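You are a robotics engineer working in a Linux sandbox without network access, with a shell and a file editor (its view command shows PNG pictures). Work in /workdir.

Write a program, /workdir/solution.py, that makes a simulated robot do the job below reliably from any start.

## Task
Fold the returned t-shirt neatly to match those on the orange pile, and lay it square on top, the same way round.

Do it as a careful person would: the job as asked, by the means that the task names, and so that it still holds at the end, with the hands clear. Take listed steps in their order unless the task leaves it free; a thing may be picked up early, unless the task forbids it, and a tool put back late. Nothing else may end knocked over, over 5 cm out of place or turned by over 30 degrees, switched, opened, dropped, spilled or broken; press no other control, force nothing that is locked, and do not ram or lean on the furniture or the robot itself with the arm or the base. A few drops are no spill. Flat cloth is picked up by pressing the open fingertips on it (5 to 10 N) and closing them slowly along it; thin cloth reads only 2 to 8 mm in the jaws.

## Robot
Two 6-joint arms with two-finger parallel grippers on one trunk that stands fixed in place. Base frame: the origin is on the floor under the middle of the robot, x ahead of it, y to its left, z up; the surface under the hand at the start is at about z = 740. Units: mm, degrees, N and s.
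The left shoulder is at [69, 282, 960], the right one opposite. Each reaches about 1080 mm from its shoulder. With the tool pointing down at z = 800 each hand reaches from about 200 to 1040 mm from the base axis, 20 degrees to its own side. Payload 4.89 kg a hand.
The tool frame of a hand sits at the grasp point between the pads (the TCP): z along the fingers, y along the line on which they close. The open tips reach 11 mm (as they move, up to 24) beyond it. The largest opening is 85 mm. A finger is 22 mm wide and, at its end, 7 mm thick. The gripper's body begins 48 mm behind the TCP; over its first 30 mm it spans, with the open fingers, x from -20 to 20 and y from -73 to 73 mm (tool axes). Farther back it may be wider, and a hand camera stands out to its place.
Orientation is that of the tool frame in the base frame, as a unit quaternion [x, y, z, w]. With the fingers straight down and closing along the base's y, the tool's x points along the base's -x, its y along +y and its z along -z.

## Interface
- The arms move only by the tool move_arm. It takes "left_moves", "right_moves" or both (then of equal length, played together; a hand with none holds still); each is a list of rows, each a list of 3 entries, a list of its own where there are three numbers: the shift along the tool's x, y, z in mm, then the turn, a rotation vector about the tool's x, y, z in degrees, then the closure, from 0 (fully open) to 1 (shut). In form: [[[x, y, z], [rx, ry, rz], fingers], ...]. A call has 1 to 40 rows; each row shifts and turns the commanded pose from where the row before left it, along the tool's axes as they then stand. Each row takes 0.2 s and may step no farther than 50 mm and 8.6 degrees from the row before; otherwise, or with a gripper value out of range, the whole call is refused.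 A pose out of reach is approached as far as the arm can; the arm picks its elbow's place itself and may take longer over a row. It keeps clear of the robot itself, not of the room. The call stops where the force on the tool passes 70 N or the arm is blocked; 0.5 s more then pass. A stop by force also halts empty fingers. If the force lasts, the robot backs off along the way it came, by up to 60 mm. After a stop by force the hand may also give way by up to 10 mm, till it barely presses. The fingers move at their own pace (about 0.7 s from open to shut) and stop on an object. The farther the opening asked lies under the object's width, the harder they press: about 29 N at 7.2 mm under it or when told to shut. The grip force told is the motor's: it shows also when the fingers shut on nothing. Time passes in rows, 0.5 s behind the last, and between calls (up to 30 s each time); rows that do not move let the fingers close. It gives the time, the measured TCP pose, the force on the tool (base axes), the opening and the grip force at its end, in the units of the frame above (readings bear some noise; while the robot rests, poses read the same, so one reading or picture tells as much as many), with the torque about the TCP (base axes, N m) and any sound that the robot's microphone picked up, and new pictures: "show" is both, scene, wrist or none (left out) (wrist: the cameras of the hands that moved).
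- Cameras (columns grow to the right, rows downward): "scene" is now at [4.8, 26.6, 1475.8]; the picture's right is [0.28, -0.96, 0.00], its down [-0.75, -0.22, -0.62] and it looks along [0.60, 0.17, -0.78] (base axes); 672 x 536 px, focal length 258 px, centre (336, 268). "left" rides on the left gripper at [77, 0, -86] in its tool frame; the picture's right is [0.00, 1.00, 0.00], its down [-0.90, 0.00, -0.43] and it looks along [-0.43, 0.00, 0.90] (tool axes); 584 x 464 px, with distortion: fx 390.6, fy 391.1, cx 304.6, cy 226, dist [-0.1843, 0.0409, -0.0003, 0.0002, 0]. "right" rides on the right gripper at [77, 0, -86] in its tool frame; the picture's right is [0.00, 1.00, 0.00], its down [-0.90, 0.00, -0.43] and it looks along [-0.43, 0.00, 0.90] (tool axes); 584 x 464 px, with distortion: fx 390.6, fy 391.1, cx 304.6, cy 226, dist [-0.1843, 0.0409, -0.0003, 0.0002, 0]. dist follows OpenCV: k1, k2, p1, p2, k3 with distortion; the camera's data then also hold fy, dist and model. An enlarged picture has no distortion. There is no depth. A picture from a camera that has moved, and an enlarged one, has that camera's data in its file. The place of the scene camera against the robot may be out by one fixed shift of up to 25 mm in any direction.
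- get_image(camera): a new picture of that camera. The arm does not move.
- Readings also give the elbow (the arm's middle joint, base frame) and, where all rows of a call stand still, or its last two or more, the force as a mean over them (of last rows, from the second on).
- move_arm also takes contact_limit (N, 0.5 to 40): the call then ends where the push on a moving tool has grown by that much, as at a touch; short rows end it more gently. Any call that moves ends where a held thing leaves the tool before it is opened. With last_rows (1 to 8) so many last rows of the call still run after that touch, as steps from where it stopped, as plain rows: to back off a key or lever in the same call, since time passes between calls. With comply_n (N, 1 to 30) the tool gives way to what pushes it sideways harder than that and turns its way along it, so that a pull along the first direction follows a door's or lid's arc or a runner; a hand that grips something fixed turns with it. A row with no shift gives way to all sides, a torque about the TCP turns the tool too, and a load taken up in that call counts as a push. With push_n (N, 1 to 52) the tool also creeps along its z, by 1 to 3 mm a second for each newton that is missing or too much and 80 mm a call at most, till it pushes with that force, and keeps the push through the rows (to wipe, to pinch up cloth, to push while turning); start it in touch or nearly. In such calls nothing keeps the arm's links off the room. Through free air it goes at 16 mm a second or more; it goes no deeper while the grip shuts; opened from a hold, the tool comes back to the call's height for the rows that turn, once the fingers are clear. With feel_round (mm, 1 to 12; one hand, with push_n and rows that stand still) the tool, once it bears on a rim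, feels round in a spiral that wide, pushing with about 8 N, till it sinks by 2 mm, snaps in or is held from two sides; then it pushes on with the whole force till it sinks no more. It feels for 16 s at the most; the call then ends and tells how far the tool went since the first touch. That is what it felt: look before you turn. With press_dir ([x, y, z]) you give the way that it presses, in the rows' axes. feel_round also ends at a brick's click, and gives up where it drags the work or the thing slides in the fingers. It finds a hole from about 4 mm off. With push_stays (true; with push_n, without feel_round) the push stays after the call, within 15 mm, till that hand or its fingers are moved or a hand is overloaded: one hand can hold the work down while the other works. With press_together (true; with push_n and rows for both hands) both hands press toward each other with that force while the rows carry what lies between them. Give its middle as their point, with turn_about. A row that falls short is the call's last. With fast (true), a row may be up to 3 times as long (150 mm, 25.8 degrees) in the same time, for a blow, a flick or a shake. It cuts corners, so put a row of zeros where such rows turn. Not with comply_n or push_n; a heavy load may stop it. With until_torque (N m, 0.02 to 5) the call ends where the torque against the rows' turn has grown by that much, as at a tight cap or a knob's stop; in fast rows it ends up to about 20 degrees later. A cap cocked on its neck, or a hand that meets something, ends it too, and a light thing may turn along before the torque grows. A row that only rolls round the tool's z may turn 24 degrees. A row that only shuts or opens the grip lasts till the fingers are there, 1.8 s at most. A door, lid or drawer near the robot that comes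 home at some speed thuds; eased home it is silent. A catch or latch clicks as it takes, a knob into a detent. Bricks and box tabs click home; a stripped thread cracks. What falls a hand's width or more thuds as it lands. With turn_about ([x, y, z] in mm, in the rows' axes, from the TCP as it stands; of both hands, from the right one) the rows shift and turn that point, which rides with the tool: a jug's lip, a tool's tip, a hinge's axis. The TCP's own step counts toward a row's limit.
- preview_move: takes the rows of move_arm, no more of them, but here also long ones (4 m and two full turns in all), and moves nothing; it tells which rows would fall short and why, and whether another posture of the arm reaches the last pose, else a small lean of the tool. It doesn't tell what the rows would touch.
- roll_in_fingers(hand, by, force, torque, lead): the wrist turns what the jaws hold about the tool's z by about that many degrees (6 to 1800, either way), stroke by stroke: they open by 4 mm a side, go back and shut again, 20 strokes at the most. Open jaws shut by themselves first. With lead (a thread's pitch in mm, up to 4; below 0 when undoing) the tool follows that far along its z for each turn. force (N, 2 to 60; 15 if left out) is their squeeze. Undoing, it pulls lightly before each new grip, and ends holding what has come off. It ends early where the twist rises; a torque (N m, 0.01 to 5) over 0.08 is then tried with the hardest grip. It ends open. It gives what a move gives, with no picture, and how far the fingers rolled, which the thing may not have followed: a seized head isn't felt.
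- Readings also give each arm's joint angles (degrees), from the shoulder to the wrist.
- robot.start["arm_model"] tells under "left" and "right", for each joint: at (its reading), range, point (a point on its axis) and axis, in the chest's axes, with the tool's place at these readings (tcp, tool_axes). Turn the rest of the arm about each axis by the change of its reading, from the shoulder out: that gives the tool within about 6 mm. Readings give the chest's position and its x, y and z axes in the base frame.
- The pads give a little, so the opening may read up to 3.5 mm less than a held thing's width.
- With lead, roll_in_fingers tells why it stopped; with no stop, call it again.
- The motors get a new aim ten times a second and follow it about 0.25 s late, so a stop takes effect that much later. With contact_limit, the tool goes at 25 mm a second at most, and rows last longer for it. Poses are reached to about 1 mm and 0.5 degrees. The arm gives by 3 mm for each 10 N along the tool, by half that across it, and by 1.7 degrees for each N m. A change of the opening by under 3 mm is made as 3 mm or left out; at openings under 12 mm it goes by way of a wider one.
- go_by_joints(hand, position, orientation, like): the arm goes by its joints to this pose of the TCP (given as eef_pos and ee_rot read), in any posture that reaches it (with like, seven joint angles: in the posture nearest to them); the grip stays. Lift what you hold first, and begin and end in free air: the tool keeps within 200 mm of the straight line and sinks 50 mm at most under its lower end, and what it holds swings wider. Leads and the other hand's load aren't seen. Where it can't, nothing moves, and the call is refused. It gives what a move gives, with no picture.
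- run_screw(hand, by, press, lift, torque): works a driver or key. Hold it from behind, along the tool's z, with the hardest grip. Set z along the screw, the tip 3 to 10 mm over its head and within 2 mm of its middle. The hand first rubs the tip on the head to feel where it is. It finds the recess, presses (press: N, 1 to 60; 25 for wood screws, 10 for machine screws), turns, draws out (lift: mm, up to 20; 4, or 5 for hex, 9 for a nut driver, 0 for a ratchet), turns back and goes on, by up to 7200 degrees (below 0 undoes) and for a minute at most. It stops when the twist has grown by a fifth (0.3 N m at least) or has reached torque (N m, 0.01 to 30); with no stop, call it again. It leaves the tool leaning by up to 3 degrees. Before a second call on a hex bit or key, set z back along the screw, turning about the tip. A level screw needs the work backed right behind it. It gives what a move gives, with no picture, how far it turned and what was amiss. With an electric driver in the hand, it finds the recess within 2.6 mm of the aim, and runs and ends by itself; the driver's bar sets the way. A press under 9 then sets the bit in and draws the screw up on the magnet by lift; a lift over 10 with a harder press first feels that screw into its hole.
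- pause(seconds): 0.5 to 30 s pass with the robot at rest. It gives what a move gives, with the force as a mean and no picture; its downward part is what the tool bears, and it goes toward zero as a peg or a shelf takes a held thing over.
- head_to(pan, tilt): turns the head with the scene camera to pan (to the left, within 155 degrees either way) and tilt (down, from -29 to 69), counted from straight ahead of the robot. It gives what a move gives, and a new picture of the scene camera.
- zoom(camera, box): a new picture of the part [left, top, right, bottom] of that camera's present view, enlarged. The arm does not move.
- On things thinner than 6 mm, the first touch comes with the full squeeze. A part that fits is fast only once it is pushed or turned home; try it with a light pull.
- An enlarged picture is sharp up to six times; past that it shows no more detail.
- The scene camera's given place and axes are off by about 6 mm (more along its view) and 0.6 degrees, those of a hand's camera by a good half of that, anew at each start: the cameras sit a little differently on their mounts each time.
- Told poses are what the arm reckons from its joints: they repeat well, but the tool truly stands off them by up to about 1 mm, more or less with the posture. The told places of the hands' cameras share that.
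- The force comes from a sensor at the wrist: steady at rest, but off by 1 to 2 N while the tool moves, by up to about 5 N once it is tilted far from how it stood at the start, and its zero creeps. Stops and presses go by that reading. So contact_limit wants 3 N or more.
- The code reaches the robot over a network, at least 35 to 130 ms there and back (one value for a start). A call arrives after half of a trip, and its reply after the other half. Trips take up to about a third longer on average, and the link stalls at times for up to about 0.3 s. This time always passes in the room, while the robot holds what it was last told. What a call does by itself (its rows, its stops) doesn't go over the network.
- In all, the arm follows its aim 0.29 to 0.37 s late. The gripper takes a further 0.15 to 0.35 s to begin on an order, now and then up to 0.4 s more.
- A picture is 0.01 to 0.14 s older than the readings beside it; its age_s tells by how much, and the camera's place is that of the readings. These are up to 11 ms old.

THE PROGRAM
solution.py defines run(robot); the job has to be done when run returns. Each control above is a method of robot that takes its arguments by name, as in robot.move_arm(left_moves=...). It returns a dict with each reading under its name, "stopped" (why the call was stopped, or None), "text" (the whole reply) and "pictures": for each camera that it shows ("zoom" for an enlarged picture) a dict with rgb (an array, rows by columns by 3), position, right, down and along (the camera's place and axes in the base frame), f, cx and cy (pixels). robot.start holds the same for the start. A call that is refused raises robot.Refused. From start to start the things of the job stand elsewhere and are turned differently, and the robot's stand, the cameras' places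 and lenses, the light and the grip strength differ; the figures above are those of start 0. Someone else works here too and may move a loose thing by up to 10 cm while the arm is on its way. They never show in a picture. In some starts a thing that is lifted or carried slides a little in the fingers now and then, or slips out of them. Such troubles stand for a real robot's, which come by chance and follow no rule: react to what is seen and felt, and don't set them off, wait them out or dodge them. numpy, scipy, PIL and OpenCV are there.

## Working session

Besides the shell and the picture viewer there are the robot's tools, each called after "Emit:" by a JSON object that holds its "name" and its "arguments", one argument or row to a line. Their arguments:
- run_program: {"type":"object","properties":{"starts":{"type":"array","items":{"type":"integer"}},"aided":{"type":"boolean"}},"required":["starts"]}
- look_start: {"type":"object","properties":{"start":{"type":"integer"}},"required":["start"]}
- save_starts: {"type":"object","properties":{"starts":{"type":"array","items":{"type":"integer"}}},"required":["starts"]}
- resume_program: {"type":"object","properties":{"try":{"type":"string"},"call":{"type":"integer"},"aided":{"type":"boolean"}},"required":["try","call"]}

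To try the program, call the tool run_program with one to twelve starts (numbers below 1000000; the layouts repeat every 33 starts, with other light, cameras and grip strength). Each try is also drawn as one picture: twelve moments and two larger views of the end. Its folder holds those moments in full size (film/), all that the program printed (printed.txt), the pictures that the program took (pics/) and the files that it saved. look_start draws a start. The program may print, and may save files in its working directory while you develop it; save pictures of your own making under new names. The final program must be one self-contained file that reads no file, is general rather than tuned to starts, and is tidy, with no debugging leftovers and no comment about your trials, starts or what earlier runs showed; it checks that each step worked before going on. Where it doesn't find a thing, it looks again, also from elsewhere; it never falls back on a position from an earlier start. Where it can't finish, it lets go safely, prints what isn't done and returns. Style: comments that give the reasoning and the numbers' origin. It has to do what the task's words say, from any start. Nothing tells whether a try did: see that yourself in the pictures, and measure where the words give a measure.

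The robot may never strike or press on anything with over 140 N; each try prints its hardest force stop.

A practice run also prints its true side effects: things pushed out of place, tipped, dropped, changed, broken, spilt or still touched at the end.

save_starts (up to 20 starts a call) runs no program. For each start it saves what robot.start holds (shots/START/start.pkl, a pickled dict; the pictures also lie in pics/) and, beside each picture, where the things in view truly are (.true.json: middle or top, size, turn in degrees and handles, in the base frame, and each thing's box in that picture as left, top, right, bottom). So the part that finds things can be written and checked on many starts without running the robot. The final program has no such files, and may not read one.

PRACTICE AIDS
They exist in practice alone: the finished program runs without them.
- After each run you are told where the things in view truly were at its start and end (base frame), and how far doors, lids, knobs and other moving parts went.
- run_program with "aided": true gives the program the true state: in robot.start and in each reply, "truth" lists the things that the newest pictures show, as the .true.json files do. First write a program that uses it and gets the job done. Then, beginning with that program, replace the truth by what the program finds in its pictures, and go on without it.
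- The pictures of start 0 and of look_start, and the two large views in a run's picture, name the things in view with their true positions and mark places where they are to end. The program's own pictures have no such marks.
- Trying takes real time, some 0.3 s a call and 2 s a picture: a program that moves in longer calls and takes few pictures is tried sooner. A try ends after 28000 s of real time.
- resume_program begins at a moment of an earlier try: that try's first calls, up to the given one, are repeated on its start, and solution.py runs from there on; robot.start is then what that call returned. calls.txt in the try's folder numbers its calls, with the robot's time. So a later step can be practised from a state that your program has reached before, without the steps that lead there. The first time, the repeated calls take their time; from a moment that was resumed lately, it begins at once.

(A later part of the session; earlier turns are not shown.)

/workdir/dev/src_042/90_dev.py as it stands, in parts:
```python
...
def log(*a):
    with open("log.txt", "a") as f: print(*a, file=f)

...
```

View /workdir/out/a.png

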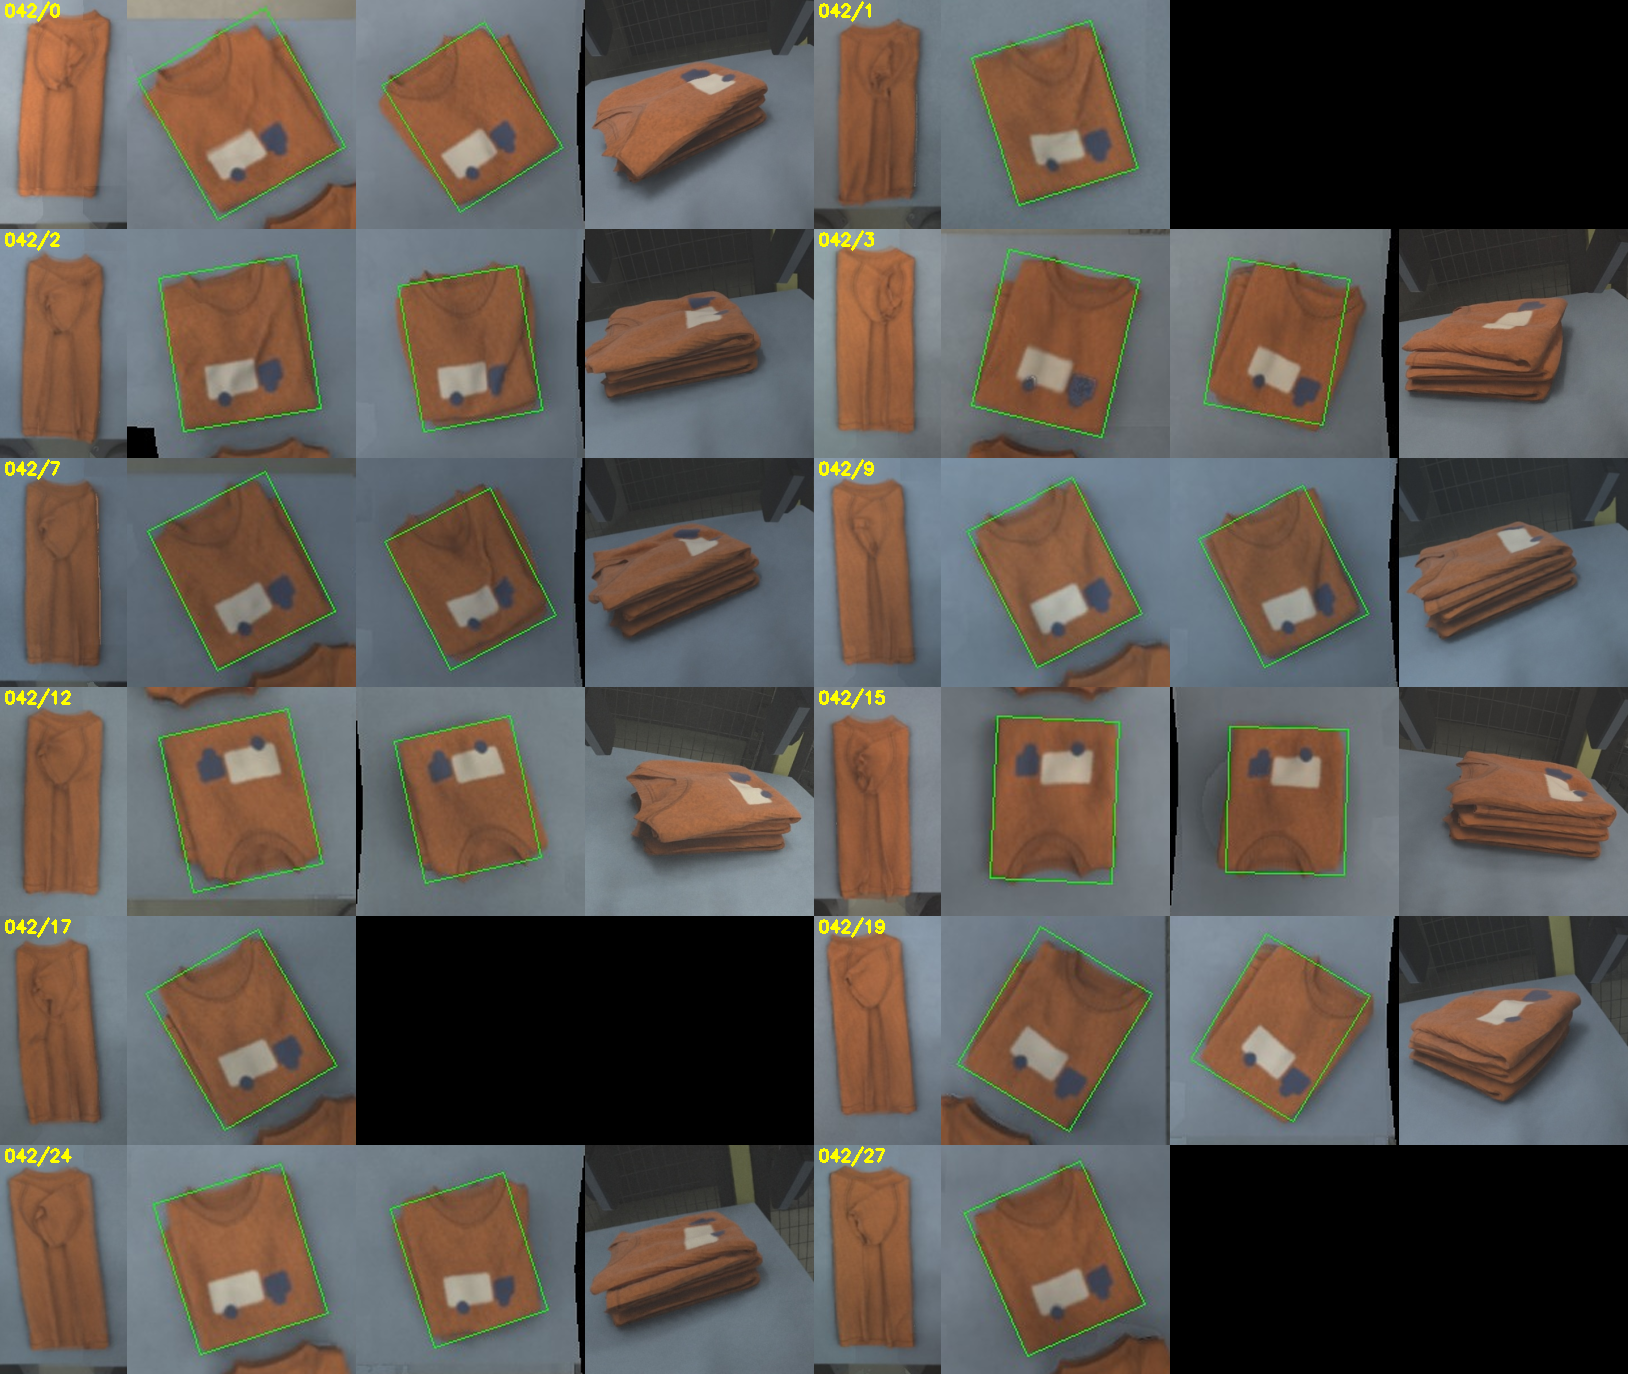

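View /workdir/out/b.png

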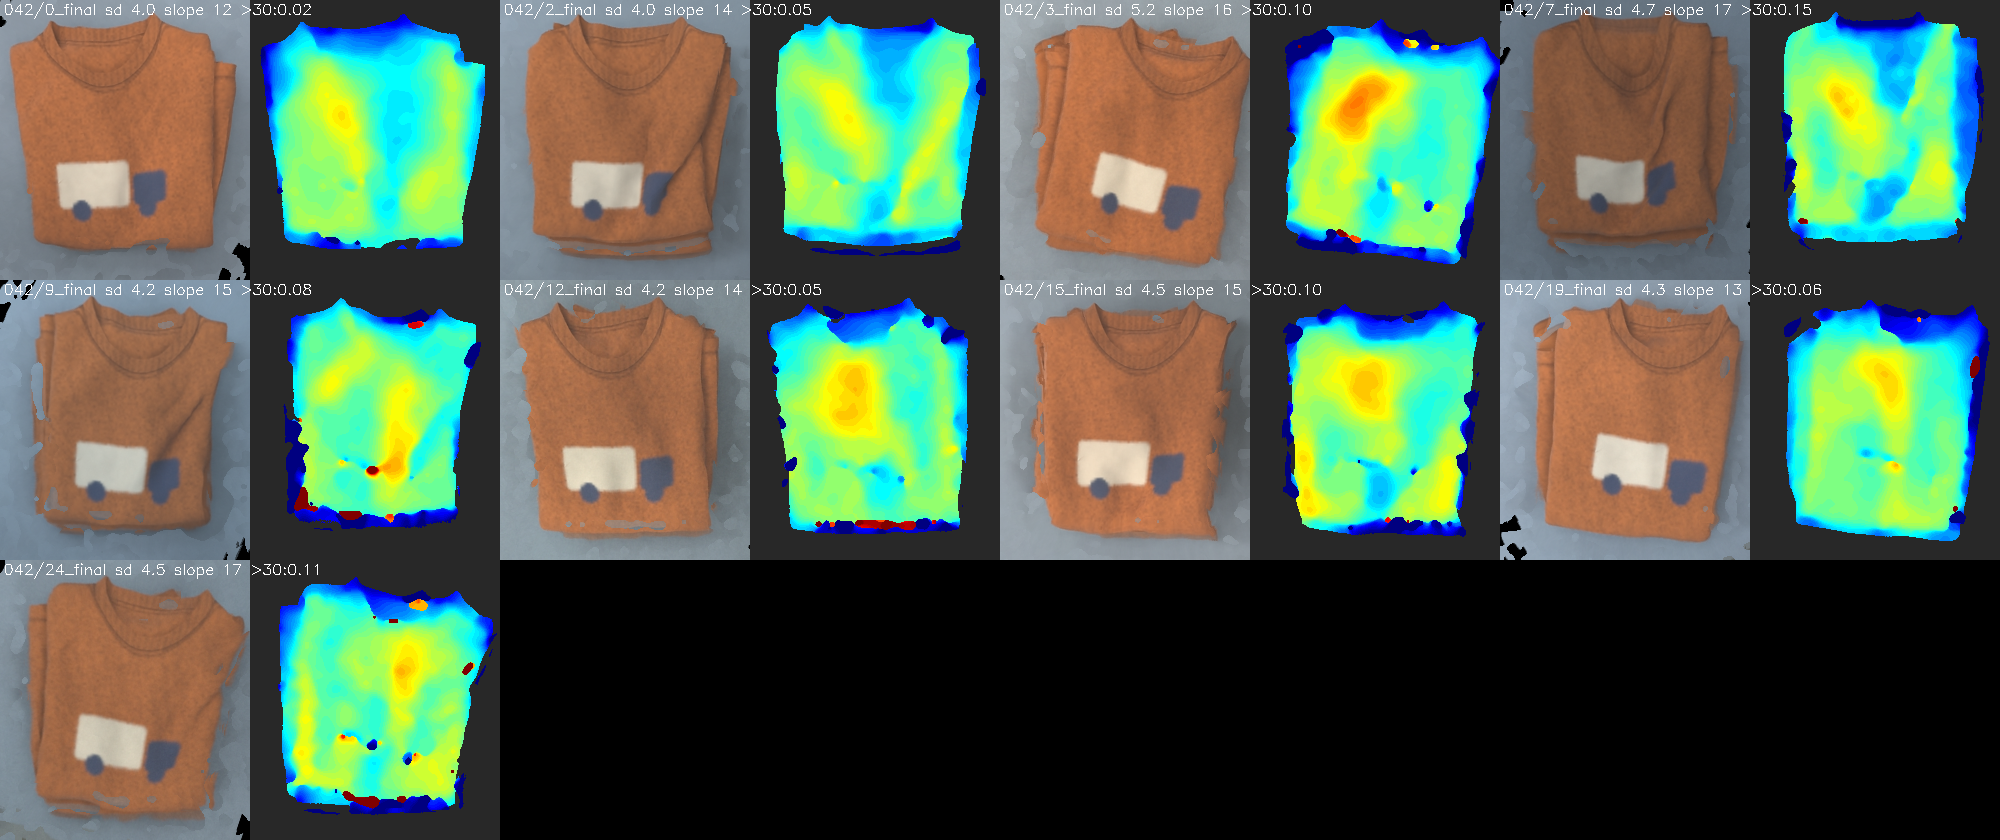

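```bash
cd /workdir; cat > dev/skew.py <<'E'
import glob,re,sys,numpy as np,ast
for d in sorted(glob.glob('runs/%s_start*'%sys.argv[1])+glob.glob('runs/041*'),key=lambda d:int(d.split('start')[1])):
    L=open(d+'/log.txt').read().splitlines()
    pile=None;last=None;body=None;first=None
    for l in L:
        m=re.match(r'pile \[\s*(\S+)\s+(\S+?)\s*\] dir (\S+)',l)
        if m: pile=np.array([float(m[1]),float(m[2])]),np.radians(float(m[3]))
        m=re.match(r'(packet|stack|body) t=\d+ (\[\[.*\]\]) (\[.*?\])',l)
        if m:
            c=np.array(ast.literal_eval(m[2]))[:,:2];n=np.array(ast.literal_eval(m[3]))[:2]
            a=np.array([np.cos(pile[1]),np.sin(pile[1])]);lf=np.array([-a[1],a[0]])
            f=lambda p:np.round([(p-pile[0])@lf,(p-pile[0])@a]).astype(int).tolist()
            s='hem %s %s mid %d neck %s'%(f(c[0]),f(c[1]),f(c[:2].mean(0))[0],f(n))
            if m[1]=='packet': last=s
            if m[1]=='stack' and last: print(d[5:],'\n  before',last,'\n  after ',s); last=None
E
python3 dev/skew.py 042; for s in 3 24; do grep -n "" runs/042_start$s/calls_log.txt | tail -32 | head -16| cut -c1-150; done
```

```text
042_start0 
  before hem [15, 332] [-57, 328] mid -21 neck [25, 370] 
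  after  hem [9, 80] [-62, 76] mid -26 neck [21, 112]
042_start2 
  before hem [37, 338] [-60, 322] mid -11 neck [4, 360] 
  after  hem [26, 98] [-69, 85] mid -22 neck [-8, 112]
042_start3 
  before hem [42, 323] [-6, 329] mid 18 neck [-21, 362] 
  after  hem [23, 81] [-25, 83] mid -1 neck [-48, 99]
042_start7 
  before hem [17, 335] [-46, 324] mid -14 neck [5, 364] 
  after  hem [13, 108] [-52, 102] mid -19 neck [-5, 125]
042_start9 
  before hem [22, 333] [-10, 324] mid 6 neck [0, 353] 
  after  hem [12, 90] [-20, 94] mid -4 neck [-18, 102]
041_start10 
  before hem [55, 336] [-30, 319] mid 13 neck [-9, 371] 
  after  hem [67, 67] [-6, 72] mid 30 neck [10, 110]
042_start12 
  before hem [19, 326] [-25, 330] mid -3 neck [17, 368] 
  after  hem [18, 72] [-22, 83] mid -2 neck [17, 108]
042_start15 
  before hem [34, 325] [-26, 305] mid 4 neck [0, 354] 
  after  hem [24, 72] [-35, 52] mid -5 neck [-15, 99]
042_start19 
  before hem [49, 318] [3, 321] mid 26 neck [-20, 368] 
  after  hem [36, 65] [-7, 62] mid 14 neck [-36, 105]
042_start24 
  before hem [39, 321] [-10, 310] mid 14 neck [-6, 358] 
  after  hem [33, 91] [-14, 72] mid 9 neck [-28, 103]
137:t=335.3 real=1861 r [925, -848, 370, 90, 0, -13] miss 3.8 F[-0.1, 1.7, 0.2] open 85.2 gf 0 | l [520, 255, 330, -90, 0, 0] miss 1.2 F[0.4, 0.1, -0.
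138:t=338.9 real=1866 r [526, -802, 370, 90, 0, -13] miss 3.6 F[0.5, 0.0, 0.4] open 85.2 gf 0 | l [520, 255, 330, -90, 0, 0] miss 1.2 F[0.3, 0.3, -0.3
139:t=340.3 real=1868 r [666, -802, 370, 90, 0, -13] miss 4.2 F[0.2, 0.9, 0.1] open 85.2 gf 0 | l [520, 255, 330, -90, 0, 0] miss 1.2 F[0.1, -0.2, -0.
140:t=343.0 real=1871 r [746, -862, 102, 77, 0, 0] miss 3.2 F[-0.4, 0.3, 0.0] open 46.4 gf 0 | 
141:moved? gone 0 come 0 of 23428
142:t=345.5 real=1874 r [746, -862, 46, 77, 0, 0] miss 2.8 F[-0.4, 0.2, 0.0] open 46.4 gf 0 | 
143:t=347.2 real=1880 r [746, -862, -8, 77, 0, 0] miss 39.9 F[0.1, 0.3, -0.2] open 46.4 gf 0 | stopped in row 5 (right hand): the force on the tool ch
144:t=349.3 real=1885 r [746, -862, 31, 77, 0, 0] miss 2.1 F[0.4, -0.2, -0.5] open 0.0 gf 22 | 
145:t=350.3 real=1886 r [746, -862, 46, 77, 0, 0] miss 2.2 F[-0.7, 0.6, -0.7] open 0.0 gf 21 | 
146:t=351.9 real=1888 r [754, -864, 46, 77, 0, 0] miss 2.8 F[0.2, 1.1, -0.1] open 46.8 gf 0 | 
147:t=354.5 real=1902 r [754, -864, -8, 77, 0, 0] miss 15.6 F[-0.6, -0.2, 0.7] open 46.8 gf 0 | stopped in row 10 (right hand): the force on the tool 
148:t=357.4 real=1928 r [754, -864, 6, 77, 0, 0] miss 3.3 F[-0.3, -0.1, 3.7] open 4.8 gf 28 | 
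149:t=361.8 real=1975 r [503, -827, 60, 80, 34, -6] miss 2.6 F[0.2, 2.0, -1.8] open 4.8 gf 27 | 
150:t=363.5 real=1988 r [503, -827, 60, 80, 34, -6] miss 2.5 F[-0.3, 2.3, -1.9] open 35.6 gf 0 | 
151:t=364.9 real=1989 r [458, -819, 126, 80, 34, -6] miss 2.8 F[-1.1, 2.3, -1.3] open 35.6 gf 0 | 
152:t=366.9 real=1991 r [526, -802, 370, 90, 0, -13] miss 3.2 F[-0.5, -0.5, 0.7] open 84.8 gf 0 | l [520, 255, 330, -90, 0, 0] miss 1.2 F[0.0, -0.3, 0
139:t=335.9 real=1763 r [863, -392, 370, 90, 0, -13] miss 3.0 F[0.1, 1.1, 0.3] open 85.1 gf 0 | l [520, 443, 330, -90, 0, 0] miss 4.6 F[-1.1, 0.2, -0.
140:t=340.0 real=1768 r [478, -471, 370, 90, 0, -13] miss 5.0 F[0.1, 0.7, 0.4] open 85.1 gf 0 | l [520, 443, 330, -90, 0, 0] miss 4.6 F[-1.0, -0.1, 0.
141:t=341.4 real=1770 r [618, -471, 370, 90, 0, -13] miss 3.2 F[-0.2, 0.7, 0.0] open 85.1 gf 0 | l [520, 443, 330, -90, 0, 0] miss 4.6 F[-0.9, -0.3, 0
142:t=343.9 real=1773 r [689, -465, 102, 107, 0, 0] miss 3.9 F[-0.4, 0.7, 0.3] open 46.4 gf 0 | 
143:moved? gone 0 come 0 of 23704
144:t=345.4 real=1775 r [689, -465, 46, 107, 0, 0] miss 4.0 F[-0.4, 0.4, 0.6] open 46.4 gf 0 | 
145:t=346.9 real=1776 r [689, -465, -8, 107, 0, 0] miss 41.7 F[0.0, 0.5, -0.1] open 46.4 gf 0 | stopped in row 5 (right hand): the force on the tool c
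146:t=349.0 real=1779 r [689, -465, 33, 107, 0, 0] miss 3.5 F[0.3, 0.4, -0.4] open 0.0 gf 36 | 
147:t=349.9 real=1779 r [689, -465, 48, 107, 0, 0] miss 3.5 F[-0.3, 0.2, -0.7] open 0.0 gf 37 | 
148:t=351.3 real=1780 r [696, -463, 46, 107, 0, 0] miss 3.6 F[-0.6, -0.1, -0.1] open 46.4 gf 0 | 
149:t=353.8 real=1789 r [696, -463, -8, 107, 0, 0] miss 19.6 F[-0.1, -0.2, 0.2] open 46.4 gf 0 | stopped in row 9 (right hand): the force on the tool 
150:t=355.9 real=1803 r [696, -463, 10, 107, 0, 0] miss 3.8 F[0.5, 0.4, 1.4] open 3.5 gf 45 | 
151:t=360.5 real=1847 r [460, -542, 60, 108, 33, 11] miss 6.2 F[-1.0, -0.5, -0.8] open 3.5 gf 45 | 
152:t=362.2 real=1862 r [460, -542, 60, 108, 33, 11] miss 6.0 F[-1.6, -1.2, -1.2] open 36.3 gf 0 | 
153:t=363.5 real=1864 r [417, -556, 126, 108, 33, 11] miss 6.2 F[-1.4, -0.9, -0.9] open 36.3 gf 0 | 
154:t=365.5 real=1865 r [478, -471, 370, 90, 0, -13] miss 5.1 F[0.1, 0.7, 0.0] open 85.1 gf 0 | l [520, 443, 330, -90, 0, 0] miss 4.6 F[-1.1, 0.0, 0.2
```

```bash
cd /workdir; for d in runs/041_start10 runs/042_start{0,2,7,9,12,15,19}; do echo $d; n=$(grep -n "moved" $d/calls_log.txt | tail -1 | cut -d: -f1); tail -n +$((n+2)) $d/calls_log.txt | head -7 | cut -c1-110; done; for s in 0 17 19; do echo == $s; grep -n "moved" runs/042_start$s/calls_log.txt | cut -d: -f1 | tr '\n' ' '; done
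```

```text
runs/041_start10
t=376.3 real=254 r [751, -721, -8, 65, 0, 0] miss 13.1 F[-1.2, 0.2, 3.4] open 46.0 gf 0 | stopped in row 11 (r
t=378.4 real=272 r [751, -721, 3, 65, 0, 0] miss 6.7 F[0.5, 0.0, 7.6] open 4.0 gf 35 | 
t=382.9 real=308 r [515, -637, 61, 68, 32, -13] miss 4.5 F[-0.6, 1.2, 1.6] open 4.0 gf 36 | 
t=384.7 real=319 r [515, -637, 61, 68, 32, -13] miss 4.6 F[-0.8, 1.2, 1.6] open 35.9 gf 0 | 
t=386.0 real=321 r [472, -619, 126, 68, 32, -13] miss 4.7 F[-0.6, 1.5, 1.2] open 35.9 gf 0 | 
t=388.1 real=322 r [532, -630, 370, 90, 0, -13] miss 3.7 F[-0.4, 0.0, -0.1] open 85.1 gf 0 | l [540, 403, 330,
t=390.4 real=325 r [672, -630, 370, 90, 0, -13] miss 2.7 F[-0.3, 0.3, -0.2] open 85.1 gf 0 | l [540, 403, 330,
runs/042_start0
t=495.8 real=2500 r [830, -349, -8, 119, 0, 0] miss 12.4 F[0.0, -0.3, 3.1] open 46.0 gf 0 | stopped in row 11 
t=497.9 real=2515 r [830, -349, 3, 119, 0, 0] miss 3.5 F[-0.7, 0.0, 8.7] open 4.3 gf 29 | 
t=502.2 real=2545 r [623, -490, 60, 122, 30, 18] miss 1.3 F[3.0, 1.2, 0.9] open 3.9 gf 29 | 
t=503.8 real=2552 r [623, -490, 60, 122, 30, 18] miss 1.4 F[3.0, 1.1, 0.8] open 35.9 gf 0 | 
t=505.1 real=2552 r [584, -514, 126, 122, 30, 18] miss 2.0 F[2.5, 1.1, 0.5] open 35.9 gf 0 | 
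t=508.1 real=2554 r [633, -398, 370, 90, 0, -13] miss 2.9 F[-0.8, -1.1, 0.8] open 84.6 gf 0 | l [520, 430, 330
t=509.7 real=2557 r [773, -398, 370, 90, 0, -13] miss 4.0 F[-0.8, -0.3, 0.4] open 84.6 gf 0 | l [520, 430, 330
runs/042_start2
t=353.7 real=1930 r [926, -539, -8, 99, 0, 0] miss 20.2 F[0.1, -0.4, 0.1] open 45.9 gf 0 | stopped in row 9 (r
t=355.8 real=1946 r [926, -539, 11, 99, 0, 0] miss 1.8 F[0.3, -0.1, 1.2] open 3.6 gf 40 | 
t=360.5 real=1993 r [685, -587, 61, 100, 34, 6] miss 1.1 F[0.4, -1.3, 1.9] open 3.6 gf 40 | 
t=362.2 real=2004 r [685, -587, 61, 100, 34, 6] miss 1.0 F[0.1, -1.5, 2.0] open 36.4 gf 0 | 
t=363.5 real=2005 r [640, -595, 126, 100, 34, 6] miss 1.0 F[0.2, -1.3, 1.0] open 36.4 gf 0 | 
t=365.6 real=2006 r [708, -528, 370, 90, 0, -13] miss 0.8 F[-0.5, -0.7, -0.1] open 85.1 gf 0 | l [638, 430, 33
t=367.2 real=2008 r [848, -528, 370, 90, 0, -13] miss 1.6 F[-0.4, -0.5, 0.0] open 85.1 gf 0 | l [638, 430, 330
runs/042_start7
t=350.2 real=1853 r [820, -369, -8, 117, 0, 0] miss 21.5 F[0.5, 0.0, 0.0] open 46.5 gf 0 | stopped in row 9 (r
t=352.4 real=1869 r [820, -369, 12, 117, 0, 0] miss 5.2 F[0.3, 0.2, -0.2] open 3.2 gf 26 | 
t=356.8 real=1913 r [607, -485, 61, 117, 31, 16] miss 5.7 F[0.1, -1.7, 0.0] open 2.8 gf 27 | 
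t=358.7 real=1926 r [607, -485, 61, 117, 31, 16] miss 5.5 F[0.0, -1.8, -0.2] open 36.0 gf 0 | 
t=360.1 real=1927 r [566, -506, 127, 117, 31, 16] miss 5.3 F[0.2, -1.8, -0.1] open 36.0 gf 0 | 
t=362.3 real=1929 r [618, -401, 370, 90, 0, -13] miss 5.3 F[1.2, -0.8, -0.5] open 84.8 gf 0 | l [520, 428, 330
t=364.0 real=1931 r [758, -401, 370, 90, 0, -13] miss 6.6 F[0.9, -1.0, -0.7] open 84.8 gf 0 | l [520, 428, 330
runs/042_start9
t=348.5 real=1848 r [714, -823, -8, -63, 0, 0] miss 19.2 F[0.1, 0.0, 0.0] open 46.4 gf 0 | stopped in row 9 (r
t=350.5 real=1866 r [714, -823, 10, -63, 0, 0] miss 1.9 F[-0.4, -0.3, 2.4] open 4.8 gf 43 | 
t=354.8 real=1907 r [500, -938, 61, -63, 31, 16] miss 2.0 F[2.0, 1.1, 0.6] open 4.4 gf 43 | 
t=356.3 real=1922 r [500, -938, 61, -63, 31, 16] miss 2.0 F[1.5, 1.0, 0.0] open 36.5 gf 0 | 
t=357.6 real=1925 r [459, -959, 126, -63, 31, 16] miss 2.1 F[1.0, 1.2, -0.2] open 36.5 gf 0 | 
t=362.2 real=1928 r [511, -854, 370, 90, 0, -13] miss 2.2 F[0.6, -0.4, -1.2] open 85.1 gf 0 | l [520, 253, 330
t=364.4 real=1930 r [651, -854, 370, 90, 0, -13] miss 2.2 F[0.8, -0.1, -1.6] open 85.1 gf 0 | l [520, 253, 330
runs/042_start12
t=562.8 real=2716 l [584, 530, -8, -78, 0, 0] miss 12.1 F[0.1, -0.3, 1.3] open 46.1 gf 1 | stopped in row 12 (
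t=564.8 real=2730 l [584, 530, 3, -78, 0, 0] miss 3.1 F[0.8, -0.5, 6.3] open 4.4 gf 20 | 
t=569.2 real=2759 l [826, 587, 61, -78, -34, -8] miss 2.8 F[0.2, -2.3, -0.8] open 4.4 gf 20 | 
t=570.8 real=2769 l [826, 587, 61, -78, -34, -8] miss 2.9 F[0.0, -1.3, 0.0] open 36.4 gf 0 | 
t=572.1 real=2770 l [870, 596, 127, -78, -34, -8] miss 3.0 F[0.4, -0.9, -0.2] open 36.4 gf 0 | 
t=575.2 real=2772 l [666, 525, 370, -90, 0, 13] miss 2.1 F[-2.0, 0.8, 0.1] open 85.2 gf 0 | r [520, -430, 330,
t=577.4 real=2774 l [806, 525, 370, -90, 0, 13] miss 4.4 F[-0.4, 0.7, -0.5] open 85.2 gf 0 | r [520, -430, 330
runs/042_start15
t=407.4 real=2266 l [699, 466, -8, -92, 0, 0] miss 14.8 F[0.4, 1.3, 0.8] open 46.5 gf 0 | stopped in row 11 (l
t=409.6 real=2282 l [699, 466, 6, -92, 0, 0] miss 1.9 F[0.6, 0.9, 3.1] open 4.3 gf 38 | 
t=413.9 real=2313 l [943, 467, 61, -91, -35, 1] miss 1.2 F[-0.1, 1.4, 0.0] open 4.3 gf 38 | 
t=415.4 real=2319 l [943, 467, 61, -91, -35, 1] miss 1.4 F[0.3, 1.2, 0.1] open 36.3 gf 0 | 
t=416.9 real=2322 l [989, 465, 127, -91, -35, 1] miss 2.0 F[0.6, 1.3, 0.7] open 36.3 gf 0 | 
t=419.1 real=2323 l [780, 427, 370, -90, 0, 13] miss 1.4 F[1.0, 1.4, 0.6] open 85.2 gf 0 | r [520, -430, 330, 
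t=420.6 real=2325 l [920, 427, 370, -90, 0, 13] miss 1.2 F[1.5, 1.1, 0.7] open 85.2 gf 0 | r [520, -430, 330, 
runs/042_start19
t=369.3 real=1916 r [634, -727, -8, 59, 0, 0] miss 15.0 F[-1.2, -0.8, 0.9] open 46.4 gf 1 | stopped in row 10 
t=371.5 real=1934 r [634, -727, 6, 59, 0, 0] miss 2.6 F[-1.2, -0.7, 6.5] open 5.7 gf 40 | 
t=375.9 real=1982 r [421, -598, 58, 59, 30, -18] miss 1.8 F[-0.1, -1.1, 1.4] open 5.7 gf 40 | 
t=377.6 real=1995 r [421, -598, 58, 59, 30, -18] miss 1.9 F[-0.9, -0.5, 1.1] open 36.5 gf 0 | 
t=380.0 real=2002 r [382, -574, 123, 59, 30, -18] miss 2.0 F[-0.5, 0.0, 0.6] open 36.5 gf 0 | 
t=381.9 real=2004 r [432, -605, 370, 90, 0, -13] miss 3.0 F[-0.3, 0.0, 0.5] open 85.1 gf 0 | l [520, 403, 330,
t=383.5 real=2006 r [572, -605, 370, 90, 0, -13] miss 2.2 F[-0.9, -0.5, -0.2] open 85.1 gf 0 | l [520, 403, 33
== 0
13 25 33 44 56 70 82 90 101 113 126 136 146 156 166 176 208 == 17
15 27 35 46 58 71 81 91 101 111 122 154 167 179 187 198 216 224 235 247 261 269 280 292 305 315 325 335 345 385 398 410 422 430 441 453 467 475 486 498 511 521 531 541 551 583 596 608 620 628 639 652 662 672 682 692 724 737 749 761 769 780 == 19
15 27 35 46 58 71 81 91 101 111 122 154 
```

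```bash
cd /workdir; grep -B7 -A3 "would meet" runs/042_start1/calls_log.txt | cut -c1-230 | head -50; grep -E "^side|^room|^table" runs/042_start1/log.txt | head; for s in 0 17 19; do echo == $s; grep -B3 -A3 -E "open 0.[0-9] gf [1-9]" runs/042_start$s/calls_log.txt | grep -v "^--" | cut -c1-200 | sed -n 6,30p; done
```

```text
moved? gone 0 come 0 of 22304
t=176.5 real=1069 l [576, -150, 16, 1, 0, 0] miss 2.1 F[-0.9, 0.3, 0.2] open 46.3 gf 0 | r [869, -186, 16, 1, 0, 0] miss 4.3 F[0.5, -0.3, 0.1] open 46.3 gf 0 | 
t=178.2 real=1086 l [576, -150, -8, 1, 0, 0] miss 10.7 F[-1.0, 0.5, 2.2] open 46.3 gf 1 | stopped in row 5 (left hand): the force on the tool changed by as much as was asked; the commanded pose now lies on the row's line, as far a
t=179.9 real=1103 r [869, -186, -8, 1, 0, 0] miss 10.9 F[-0.2, -0.8, 1.4] open 46.3 gf 0 | stopped in row 5 (right hand): the force on the tool changed by as much as was asked; the commanded pose now lies on the row's line, as far
t=182.1 real=1138 l [576, -150, 2, 1, 0, 0] miss 3.6 F[-0.5, 0.4, 5.9] open 2.8 gf 41 | r [869, -186, 1, 1, 0, 0] miss 5.2 F[-0.8, 0.9, 7.5] open 3.6 gf 41 | 
t=184.9 real=1173 l [579, -275, 12, 1, -1, 35] miss 1.9 F[1.1, 0.8, 0.3] open 2.8 gf 41 | r [873, -311, 12, 1, -1, 35] miss 2.7 F[-0.3, 1.5, 0.7] open 3.6 gf 41 | 
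t=186.7 real=1185 l [579, -275, 12, 1, -1, 35] miss 1.8 F[0.8, 0.6, 0.8] open 36.0 gf 0 | r [873, -311, 12, 1, -1, 35] miss 3.1 F[0.8, 1.1, 2.8] open 36.4 gf 0 | 
t=188.0 real=1188 l [580, -321, 78, 1, -1, 35] miss 1.5 F[1.0, 0.5, 0.8] open 36.0 gf 0 | r [874, -357, 78, 1, -1, 35] miss 1.7 F[0.3, 1.5, 0.0] open 36.4 gf 0 | left hand out of reach, approached as far as the arm can: row 3 (row
t=189.8 real=1189 l [760, 190, 400, -90, 0, 0] miss 632.2 F[0.7, 0.5, 0.6] open 85.3 gf 0 | r [760, -190, 400, 90, 0, 0] miss 366.0 F[0.6, 1.6, 0.8] open 85.3 gf 0 | left hand out of reach, approached as far as the arm can: row 1 
t=190.9 real=1190 l [582, -317, 78, 1, 17, 12] miss 0.1 F[0.8, 0.4, 0.5] open 85.3 gf 0 | 
t=191.9 real=1191 l [644, 430, 330, -90, 0, 0] miss 788.4 F[0.7, 0.7, 1.2] open 85.3 gf 0 | left hand out of reach, approached as far as the arm can: row 1 (row 1: the arm would meet the other arm; short by 10.0 mm and 0.0 degrees
t=193.1 real=1192 r [868, -348, 98, 7, -1, 33] miss 0.1 F[0.4, 1.4, 0.5] open 85.3 gf 0 | 
t=196.5 real=1195 r [644, -430, 330, 90, 0, 0] miss 1.7 F[0.3, -0.3, -0.4] open 85.3 gf 0 | 
t=197.7 real=1196 l [582, -317, 102, 1, 17, 11] miss 0.2 F[0.4, 0.3, 1.0] open 85.3 gf 0 | 
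--
moved? gone 0 come 0 of 22500
t=546.9 real=2722 l [571, -154, 16, -3, 0, 0] miss 4.0 F[-0.7, -0.1, 1.0] open 46.3 gf 0 | r [890, -184, 16, -3, 0, 0] miss 2.9 F[0.7, -0.2, 0.0] open 46.3 gf 0 | 
t=548.5 real=2729 l [571, -154, -8, -3, 0, 0] miss 11.1 F[-0.5, 0.5, 2.3] open 46.3 gf 0 | stopped in row 5 (left hand): the force on the tool changed by as much as was asked; the commanded pose now lies on the row's line, as far 
t=550.2 real=2737 r [890, -184, -8, -3, 0, 0] miss 11.9 F[0.3, -0.3, 2.0] open 46.3 gf 0 | stopped in row 5 (right hand): the force on the tool changed by as much as was asked; the commanded pose now lies on the row's line, as far
t=552.3 real=2749 l [571, -154, 1, -3, 0, 0] miss 5.5 F[-0.9, 1.1, 6.9] open 2.8 gf 41 | r [890, -184, 2, -3, 0, 0] miss 4.6 F[1.3, 0.4, 6.6] open 4.1 gf 41 | 
t=555.1 real=2768 l [565, -279, 12, -3, 2, 35] miss 4.6 F[0.9, 0.8, 1.0] open 2.8 gf 41 | r [884, -308, 12, -3, 2, 35] miss 3.2 F[0.1, 1.3, 0.1] open 4.1 gf 41 | 
t=556.9 real=2776 l [565, -279, 12, -3, 2, 35] miss 4.5 F[1.2, 0.8, 1.0] open 36.0 gf 0 | r [884, -308, 12, -3, 2, 35] miss 2.8 F[1.4, 0.8, 2.8] open 36.4 gf 0 | 
t=558.4 real=2780 l [563, -325, 78, -3, 2, 35] miss 10.7 F[0.9, 0.7, 0.7] open 36.0 gf 0 | r [882, -354, 78, -3, 2, 35] miss 3.4 F[0.1, 1.8, 0.2] open 36.0 gf 0 | left hand out of reach, approached as far as the arm can: row 3 (ro
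t=561.9 real=2783 l [760, 190, 400, -90, 0, 0] miss 1.2 F[-0.8, -0.4, 0.5] open 84.8 gf 0 | r [760, -190, 400, 90, 0, 0] miss 0.8 F[0.6, -0.3, -0.7] open 84.8 gf 0 | 
t=565.7 real=2788 r [550, 5, 72, 0, 0, 0] miss 2.3 F[1.0, -0.4, -0.7] open 46.1 gf 0 | l [831, 88, 72, 0, 0, 0] miss 0.8 F[-0.4, 0.1, 0.1] open 46.1 gf 0 | 
moved? gone 0 come 0 of 22016
table near 514 far 1210 ends 358 -840, 3 pictures
room [-462.  338.] middle 0 right
side right far right [[576.0, -150.0], [869.0, -186.0]] [[579.0, -275.0], [873.0, -311.0]]
side right far right [[576.0, -151.0], [851.0, -186.0]] [[578.0, -276.0], [853.0, -310.0]]
side left far left [[569.0, 13.0], [842.0, 106.0]] [[570.0, 138.0], [843.0, 231.0]]
side left far left [[553.0, 157.0], [844.0, 239.0]] [[553.0, 63.0], [844.0, -18.0]]
side right far right [[554.0, -121.0], [839.0, -208.0]] [[556.0, -33.0], [845.0, 39.0]]
side right far right [[571.0, -154.0], [890.0, -184.0]] [[565.0, -279.0], [884.0, -308.0]]
side left far left [[550.0, 5.0], [831.0, 88.0]] [[549.0, 130.0], [830.0, 212.0]]
side left far left [[544.0, 151.0], [838.0, 222.0]] [[540.0, 58.0], [827.0, -38.0]]
== 0
t=25.7 real=30 r [703, -440, 130, 90, 0, 0] miss 0.5 F[-0.5, -0.5, 0.3] open 0.0 gf 23 | 
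t=27.6 real=32 r [633, -398, 370, 90, 0, -13] miss 1.1 F[-1.1, -0.9, -0.2] open 85.0 gf 0 | l [520, 430, 330, -90, 0, 0] miss 1.1 F[0.4, -0.3, -0.3] open 85.0 gf 0 | 
t=29.1 real=34 r [773, -398, 370, 90, 0, -13] miss 1.2 F[-0.9, -1.1, 0.5] open 85.0 gf 0 | l [520, 430, 330, -90, 0, 0] miss 1.0 F[0.5, -0.2, 0.1] open 85.0 gf 0 | 
t=33.9 real=41 l [573, 312, 400, -90, 0, 0] miss 0.8 F[0.1, 0.2, -0.3] open 85.0 gf 0 | r [573, -68, 400, 90, 0, 0] miss 1.1 F[-0.3, -0.6, 0.6] open 85.0 gf 0 | 
t=394.6 real=2157 l [817, 76, 29, -93, -1, -12] miss 6.5 F[1.7, -0.7, 0.3] open 46.4 gf 0 | r [830, -82, 29, 87, 1, 12] miss 3.0 F[0.6, 1.1, 1.0] open 46.0 gf 0 | 
t=397.0 real=2165 l [817, 76, -8, -93, -1, -12] miss 11.7 F[1.1, -0.8, 2.0] open 46.4 gf 1 | stopped in row 8 (left hand): the force on the tool changed by as much as was asked; the commanded pose now
t=399.2 real=2177 r [830, -82, -8, 87, 1, 12] miss 13.3 F[0.4, 0.4, 2.6] open 46.4 gf 1 | stopped in row 8 (right hand): the force on the tool changed by as much as was asked; the commanded pose now l
t=401.3 real=2191 l [817, 76, 1, -93, -1, -12] miss 6.1 F[0.0, -0.7, 5.6] open 3.1 gf 29 | r [830, -82, 4, 87, 1, 12] miss 4.3 F[-0.6, 0.3, 7.1] open 0.0 gf 22 | 
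t=402.2 real=2197 r [830, -82, 19, 87, 1, 12] miss 3.1 F[0.5, 1.0, 0.7] open 0.0 gf 22 | 
t=404.4 real=2210 l [817, 76, 1, -93, -1, -12] miss 5.9 F[1.5, -0.6, 0.6] open 35.9 gf 0 | r [830, -82, 19, 87, 1, 12] miss 3.0 F[0.9, 1.5, 0.2] open 35.9 gf 0 | 
t=405.7 real=2217 l [818, 93, 80, -93, -1, -12] miss 5.2 F[1.6, -1.1, 0.3] open 35.9 gf 0 | r [830, -98, 97, 87, 1, 12] miss 2.8 F[1.0, 0.6, 0.4] open 35.9 gf 0 | 
t=408.1 real=2221 l [640, 190, 400, -90, 0, 0] miss 2.1 F[1.5, -0.8, -0.4] open 85.0 gf 0 | r [640, -190, 400, 90, 0, 0] miss 2.3 F[-0.3, -0.2, 0.6] open 84.6 gf 0 | 
== 17
t=30.0 real=44 r [555, -686, 130, 90, 0, 0] miss 1.1 F[0.3, -0.6, -0.3] open 0.0 gf 27 | 
t=31.9 real=46 r [485, -644, 370, 90, 0, -13] miss 0.9 F[0.2, -0.1, -0.4] open 85.2 gf 0 | l [520, 430, 330, -90, 0, 0] miss 0.8 F[0.4, 0.1, 0.5] open 85.2 gf 0 | 
t=33.3 real=48 r [625, -644, 370, 90, 0, -13] miss 1.0 F[0.2, 0.7, 0.4] open 85.2 gf 0 | l [520, 430, 330, -90, 0, 0] miss 0.6 F[-0.1, 0.5, 0.3] open 85.2 gf 0 | 
t=37.8 real=55 l [557, 165, 400, -90, 0, 0] miss 1.5 F[0.3, 0.1, -0.1] open 85.2 gf 0 | r [557, -215, 400, 90, 0, 0] miss 1.3 F[0.2, -0.2, 0.2] open 85.2 gf 0 | 
t=258.7 real=1459 l [814, 115, 29, -83, 2, -12] miss 1.5 F[-0.5, -0.6, 1.4] open 46.4 gf 0 | r [828, -23, 29, 97, -2, 12] miss 4.2 F[-0.1, 0.1, 0.6] open 46.4 gf 0 | 
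t=260.8 real=1470 l [814, 115, -8, -83, 2, -12] miss 12.4 F[0.0, -0.2, 3.2] open 46.4 gf 0 | stopped in row 8 (left hand): the force on the tool changed by as much as was asked; the commanded pose now
t=262.9 real=1485 r [828, -23, -8, 97, -2, 12] miss 13.9 F[0.0, 0.3, 2.3] open 46.4 gf 0 | stopped in row 8 (right hand): the force on the tool changed by as much as was asked; the commanded pose now 
t=265.0 real=1505 l [814, 115, 3, -83, 2, -12] miss 3.3 F[-1.3, -0.3, 7.1] open 3.6 gf 33 | r [828, -23, 4, 97, -2, 12] miss 5.3 F[-1.2, 0.2, 8.2] open 0.0 gf 27 | 
t=266.5 real=1519 r [828, -23, 19, 97, -2, 12] miss 4.6 F[-0.2, 0.4, -0.2] open 0.0 gf 26 | stopped in row 1 (right hand): the held thing left the tool; the commanded pose is now the measured one
t=267.4 real=1527 r [828, -23, 19, 97, -2, 12] miss 0.3 F[-0.1, 0.2, -0.3] open 0.0 gf 26 | 
t=269.1 real=1540 l [814, 115, 3, -83, 2, -12] miss 3.2 F[0.1, -0.3, 2.0] open 36.4 gf 0 | r [828, -23, 19, 97, -2, 12] miss 0.3 F[-0.4, 0.2, -0.6] open 36.0 gf 0 | 
t=270.3 real=1546 l [812, 131, 82, -83, 2, -12] miss 3.4 F[-0.5, -0.7, 1.2] open 36.4 gf 0 | r [830, -39, 98, 97, -2, 12] miss 0.6 F[-0.8, 0.5, -0.1] open 36.0 gf 0 | 
t=273.0 real=1549 l [640, 190, 400, -90, 0, 0] miss 4.1 F[0.6, -0.2, 1.1] open 85.2 gf 0 | r [640, -190, 400, 90, 0, 0] miss 1.4 F[0.5, -0.3, 0.3] open 85.2 gf 0 | 
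== 19
t=30.9 real=49 r [501, -646, 130, 90, 0, 0] miss 1.1 F[-0.1, -0.5, 0.1] open 0.0 gf 32 | 
t=32.9 real=51 r [431, -604, 370, 90, 0, -13] miss 1.3 F[-0.2, 0.4, 0.1] open 85.1 gf 0 | l [520, 430, 330, -90, 0, 0] miss 0.9 F[-0.4, -0.1, 0.0] open 85.1 gf 0 | 
t=34.5 real=53 r [571, -604, 370, 90, 0, -13] miss 1.3 F[0.7, 0.3, 0.6] open 85.1 gf 0 | l [520, 430, 330, -90, 0, 0] miss 0.8 F[-0.2, -0.1, 0.1] open 85.1 gf 0 | 
t=38.6 real=61 l [580, 157, 400, -90, 0, 0] miss 2.7 F[-0.4, 0.1, -0.6] open 85.1 gf 0 | r [580, -223, 400, 90, 0, 0] miss 1.5 F[-0.4, 0.3, 0.5] open 85.1 gf 0 | 
t=264.6 real=1449 l [822, 74, 29, -85, 1, -12] miss 4.9 F[-0.1, -0.1, -0.9] open 46.4 gf 0 | r [816, -66, 29, 95, -1, 12] miss 2.8 F[-1.6, -0.2, 0.3] open 46.0 gf 0 | 
t=266.8 real=1459 l [822, 74, -8, -85, 1, -12] miss 14.2 F[-0.1, -0.3, 1.3] open 46.4 gf 0 | stopped in row 8 (left hand): the force on the tool changed by as much as was asked; the commanded pose now
t=269.0 real=1476 r [816, -66, -8, 95, -1, 12] miss 13.5 F[-2.7, -0.1, 1.9] open 46.4 gf 1 | stopped in row 8 (right hand): the force on the tool changed by as much as was asked; the commanded pose no
t=271.1 real=1499 l [822, 74, 4, -85, 1, -12] miss 6.1 F[-1.1, -0.4, 4.4] open 3.0 gf 40 | r [816, -66, 4, 95, -1, 12] miss 4.4 F[-2.6, 0.4, 7.4] open 0.0 gf 33 | 
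t=272.8 real=1518 r [816, -66, 19, 95, -1, 12] miss 2.4 F[-1.6, 0.6, -0.8] open 0.0 gf 32 | stopped in row 1 (right hand): the held thing left the tool; the commanded pose is now the measured one
t=273.7 real=1526 r [816, -66, 19, 95, -1, 12] miss 0.7 F[-2.1, 0.3, -1.2] open 0.0 gf 32 | 
t=275.9 real=1543 l [822, 74, 4, -85, 1, -12] miss 5.9 F[0.0, 0.3, -1.3] open 36.5 gf 0 | r [816, -66, 19, 95, -1, 12] miss 0.7 F[-2.0, 0.2, -1.1] open 36.1 gf 0 | 
t=277.2 real=1550 l [821, 91, 83, -85, 1, -12] miss 5.7 F[-0.3, -0.7, -1.7] open 36.5 gf 0 | r [818, -83, 97, 95, -1, 12] miss 0.2 F[-2.5, -0.3, -0.7] open 36.1 gf 0 | 
t=279.6 real=1553 l [640, 163, 400, -90, 0, 0] miss 6.5 F[-0.3, 0.0, -0.6] open 84.7 gf 0 | r [640, -217, 400, 90, 0, 0] miss 0.7 F[-0.8, -0.1, 0.7] open 85.1 gf 0 | 
```

```bash
cd /workdir; for s in 1 12 17 27; do echo == $s; grep -E "tail gap|span|squareness|SETBACK|view v.*(heap|nohem|flat)" runs/042_start$s/log.txt | tr '\n' ';' | sed 's/SETBACK\([^;]*\);/SETBACK\1\n/g; s/call=//g; s/view //g' | cut -c1-420; done
```

```text
== 1
v04_heap t=32 ;tail gap 440 333;tail gap 432 480;span 510;squareness 0.84;span 462;squareness 1.02;span 313;v09_flat t=171 ;SETBACK a move was cut short: a hand fell short of its aim
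span 300;v11_flat t=236 ;SETBACK a place is out of reach
v21_heap t=405 ;tail gap 440 266;tail gap 432 444;span 473;squareness 0.88;span 350;squareness 1.01;span 309;v26_flat t=542 ;SETBACK a place is out of reach
v36_heap t=711 ;tail gap 440 334;tail gap 432 367;tail gap 432 336;tail gap 420 411;tail gap 380 391;span 431;squareness 0.86;span 369;squareness 0.77;v43_nohem t=906 ;SETBACK the hem corners did not come free
v44_heap t=916 ;tail gap 440 378;tail gap 432 412;tail gap 432 403;tail gap 420 438;span 481;squareness 1.02;span 320;v50_flat t=1080 ;SETBACK a place is out of reach
v60_heap t=1260 ;tail gap 440 273;tail gap 432 433;span 478;squareness 0.82;span 382;squareness 1.01;span 303;v65_flat t=1404 ;SETBACK a place is out of reach
== 12
v04_heap t=33 ;tail gap 440 363;tail gap 432 443;span 478;squareness 0.91;span 334;squareness 0.93;span 320;v09_flat t=168 ;SETBACK the open shirt does not lie true
v10_heap t=177 ;tail gap 440 439;tail gap 432 436;span 465;squareness 0.79;span 363;squareness 1.02;span 309;v15_flat t=310 ;tail gap 440 444;span 510;squareness 0.86;span 446;squareness 1.01;span 296;v19_flat t=417 ;
== 17
v04_heap t=38 ;tail gap 440 339;tail gap 432 448;span 498;squareness 0.72;span 462;squareness 1.02;span 314;v09_flat t=172 ;SETBACK a move was cut short: a hand fell short of its aim
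v22_heap t=387 ;tail gap 440 421;tail gap 432 441;span 475;squareness 0.80;span 330;squareness 0.62;v26_nohem t=494 ;SETBACK the hem corners did not come free
v27_heap t=503 ;tail gap 440 443;span 482;squareness 0.81;span 430;squareness 1.02;span 300;v31_flat t=607 ;tail gap 440 455;span 504;squareness 0.85;span 471;squareness 1.01;span 313;v35_flat t=712 ;SETBACK a move was cut short: a hand fell short of its aim
v49_heap t=930 ;tail gap 440 276;tail gap 432 412;tail gap 432 467;span 499;squareness 0.82;span 458;squareness 1.01;span 305;v55_flat t=1099 ;tail gap 440 456;span 506;squareness 0.85;span 461;squareness 1.01;span 305;v59_flat t=1208 ;SETBACK a move was cut short: a hand fell short of its aim
v71_heap t=1404 ;tail gap 440 261;tail gap 432 418;tail gap 432 433;span 469;squareness 1.01;span 307;v76_flat t=1539 ;SETBACK a move was cut short: a hand fell short of its aim
v88_heap t=1738 ;tail gap 440 233;tail gap 432 383;tail gap 432 434;span 483;squareness 0.88;span 348;squareness 0.78;v93_nohem t=1873 ;SETBACK the hem corners did not come free
== 27
v04_heap t=39 ;tail gap 440 340;tail gap 432 452;span 500;squareness 0.66;span 463;squareness 0.49;v08_nohem t=145 ;SETBACK the hem corners did not come free
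v09_heap t=154 ;tail gap 440 425;tail gap 432 475;span 506;squareness 0.81;span 441;squareness 1.01;span 305;v14_flat t=289 ;SETBACK a move was cut short: a hand fell short of its aim
v26_heap t=491 ;tail gap 440 425;tail gap 432 442;span 491;squareness 0.82;span 327;squareness 0.76;v30_nohem t=597 ;SETBACK the hem corners did not come free
v31_heap t=606 ;tail gap 440 427;tail gap 432 457;span 510;squareness 0.81;span 468;squareness 1.02;span 317;v36_flat t=744 ;tail gap 440 443;span 493;squareness 0.84;span 452;squareness 1.02;span 312;v40_flat t=851 ;SETBACK a move was cut short: a hand fell short of its aim
v52_heap t=1059 ;tail gap 440 436;tail gap 432 470;span 510;squareness 0.82;span 479;squareness 1.01;span 312;v57_flat t=1204 ;tail gap 440 433;tail gap 432 452;span 493;squareness 0.84;span 456;squareness 1.02;span 320;v62_flat t=1345 ;SETBACK a move was cut short: a hand fell short of its aim
v74_heap t=1545 ;tail gap 440 414;tail gap 432 462;span 508;squareness 0.82;span 450;squareness 1.01;span 312;v79_flat t=1685 ;tail gap 440 440;tail gap 432 401;tail gap 432 386;tail gap 420 478;span 506;squareness 0.79;span 453;squareness 1.02;span 311;v86_flat t=1882 ;SETBACK a move was cut short: a hand fell short of its aim
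```

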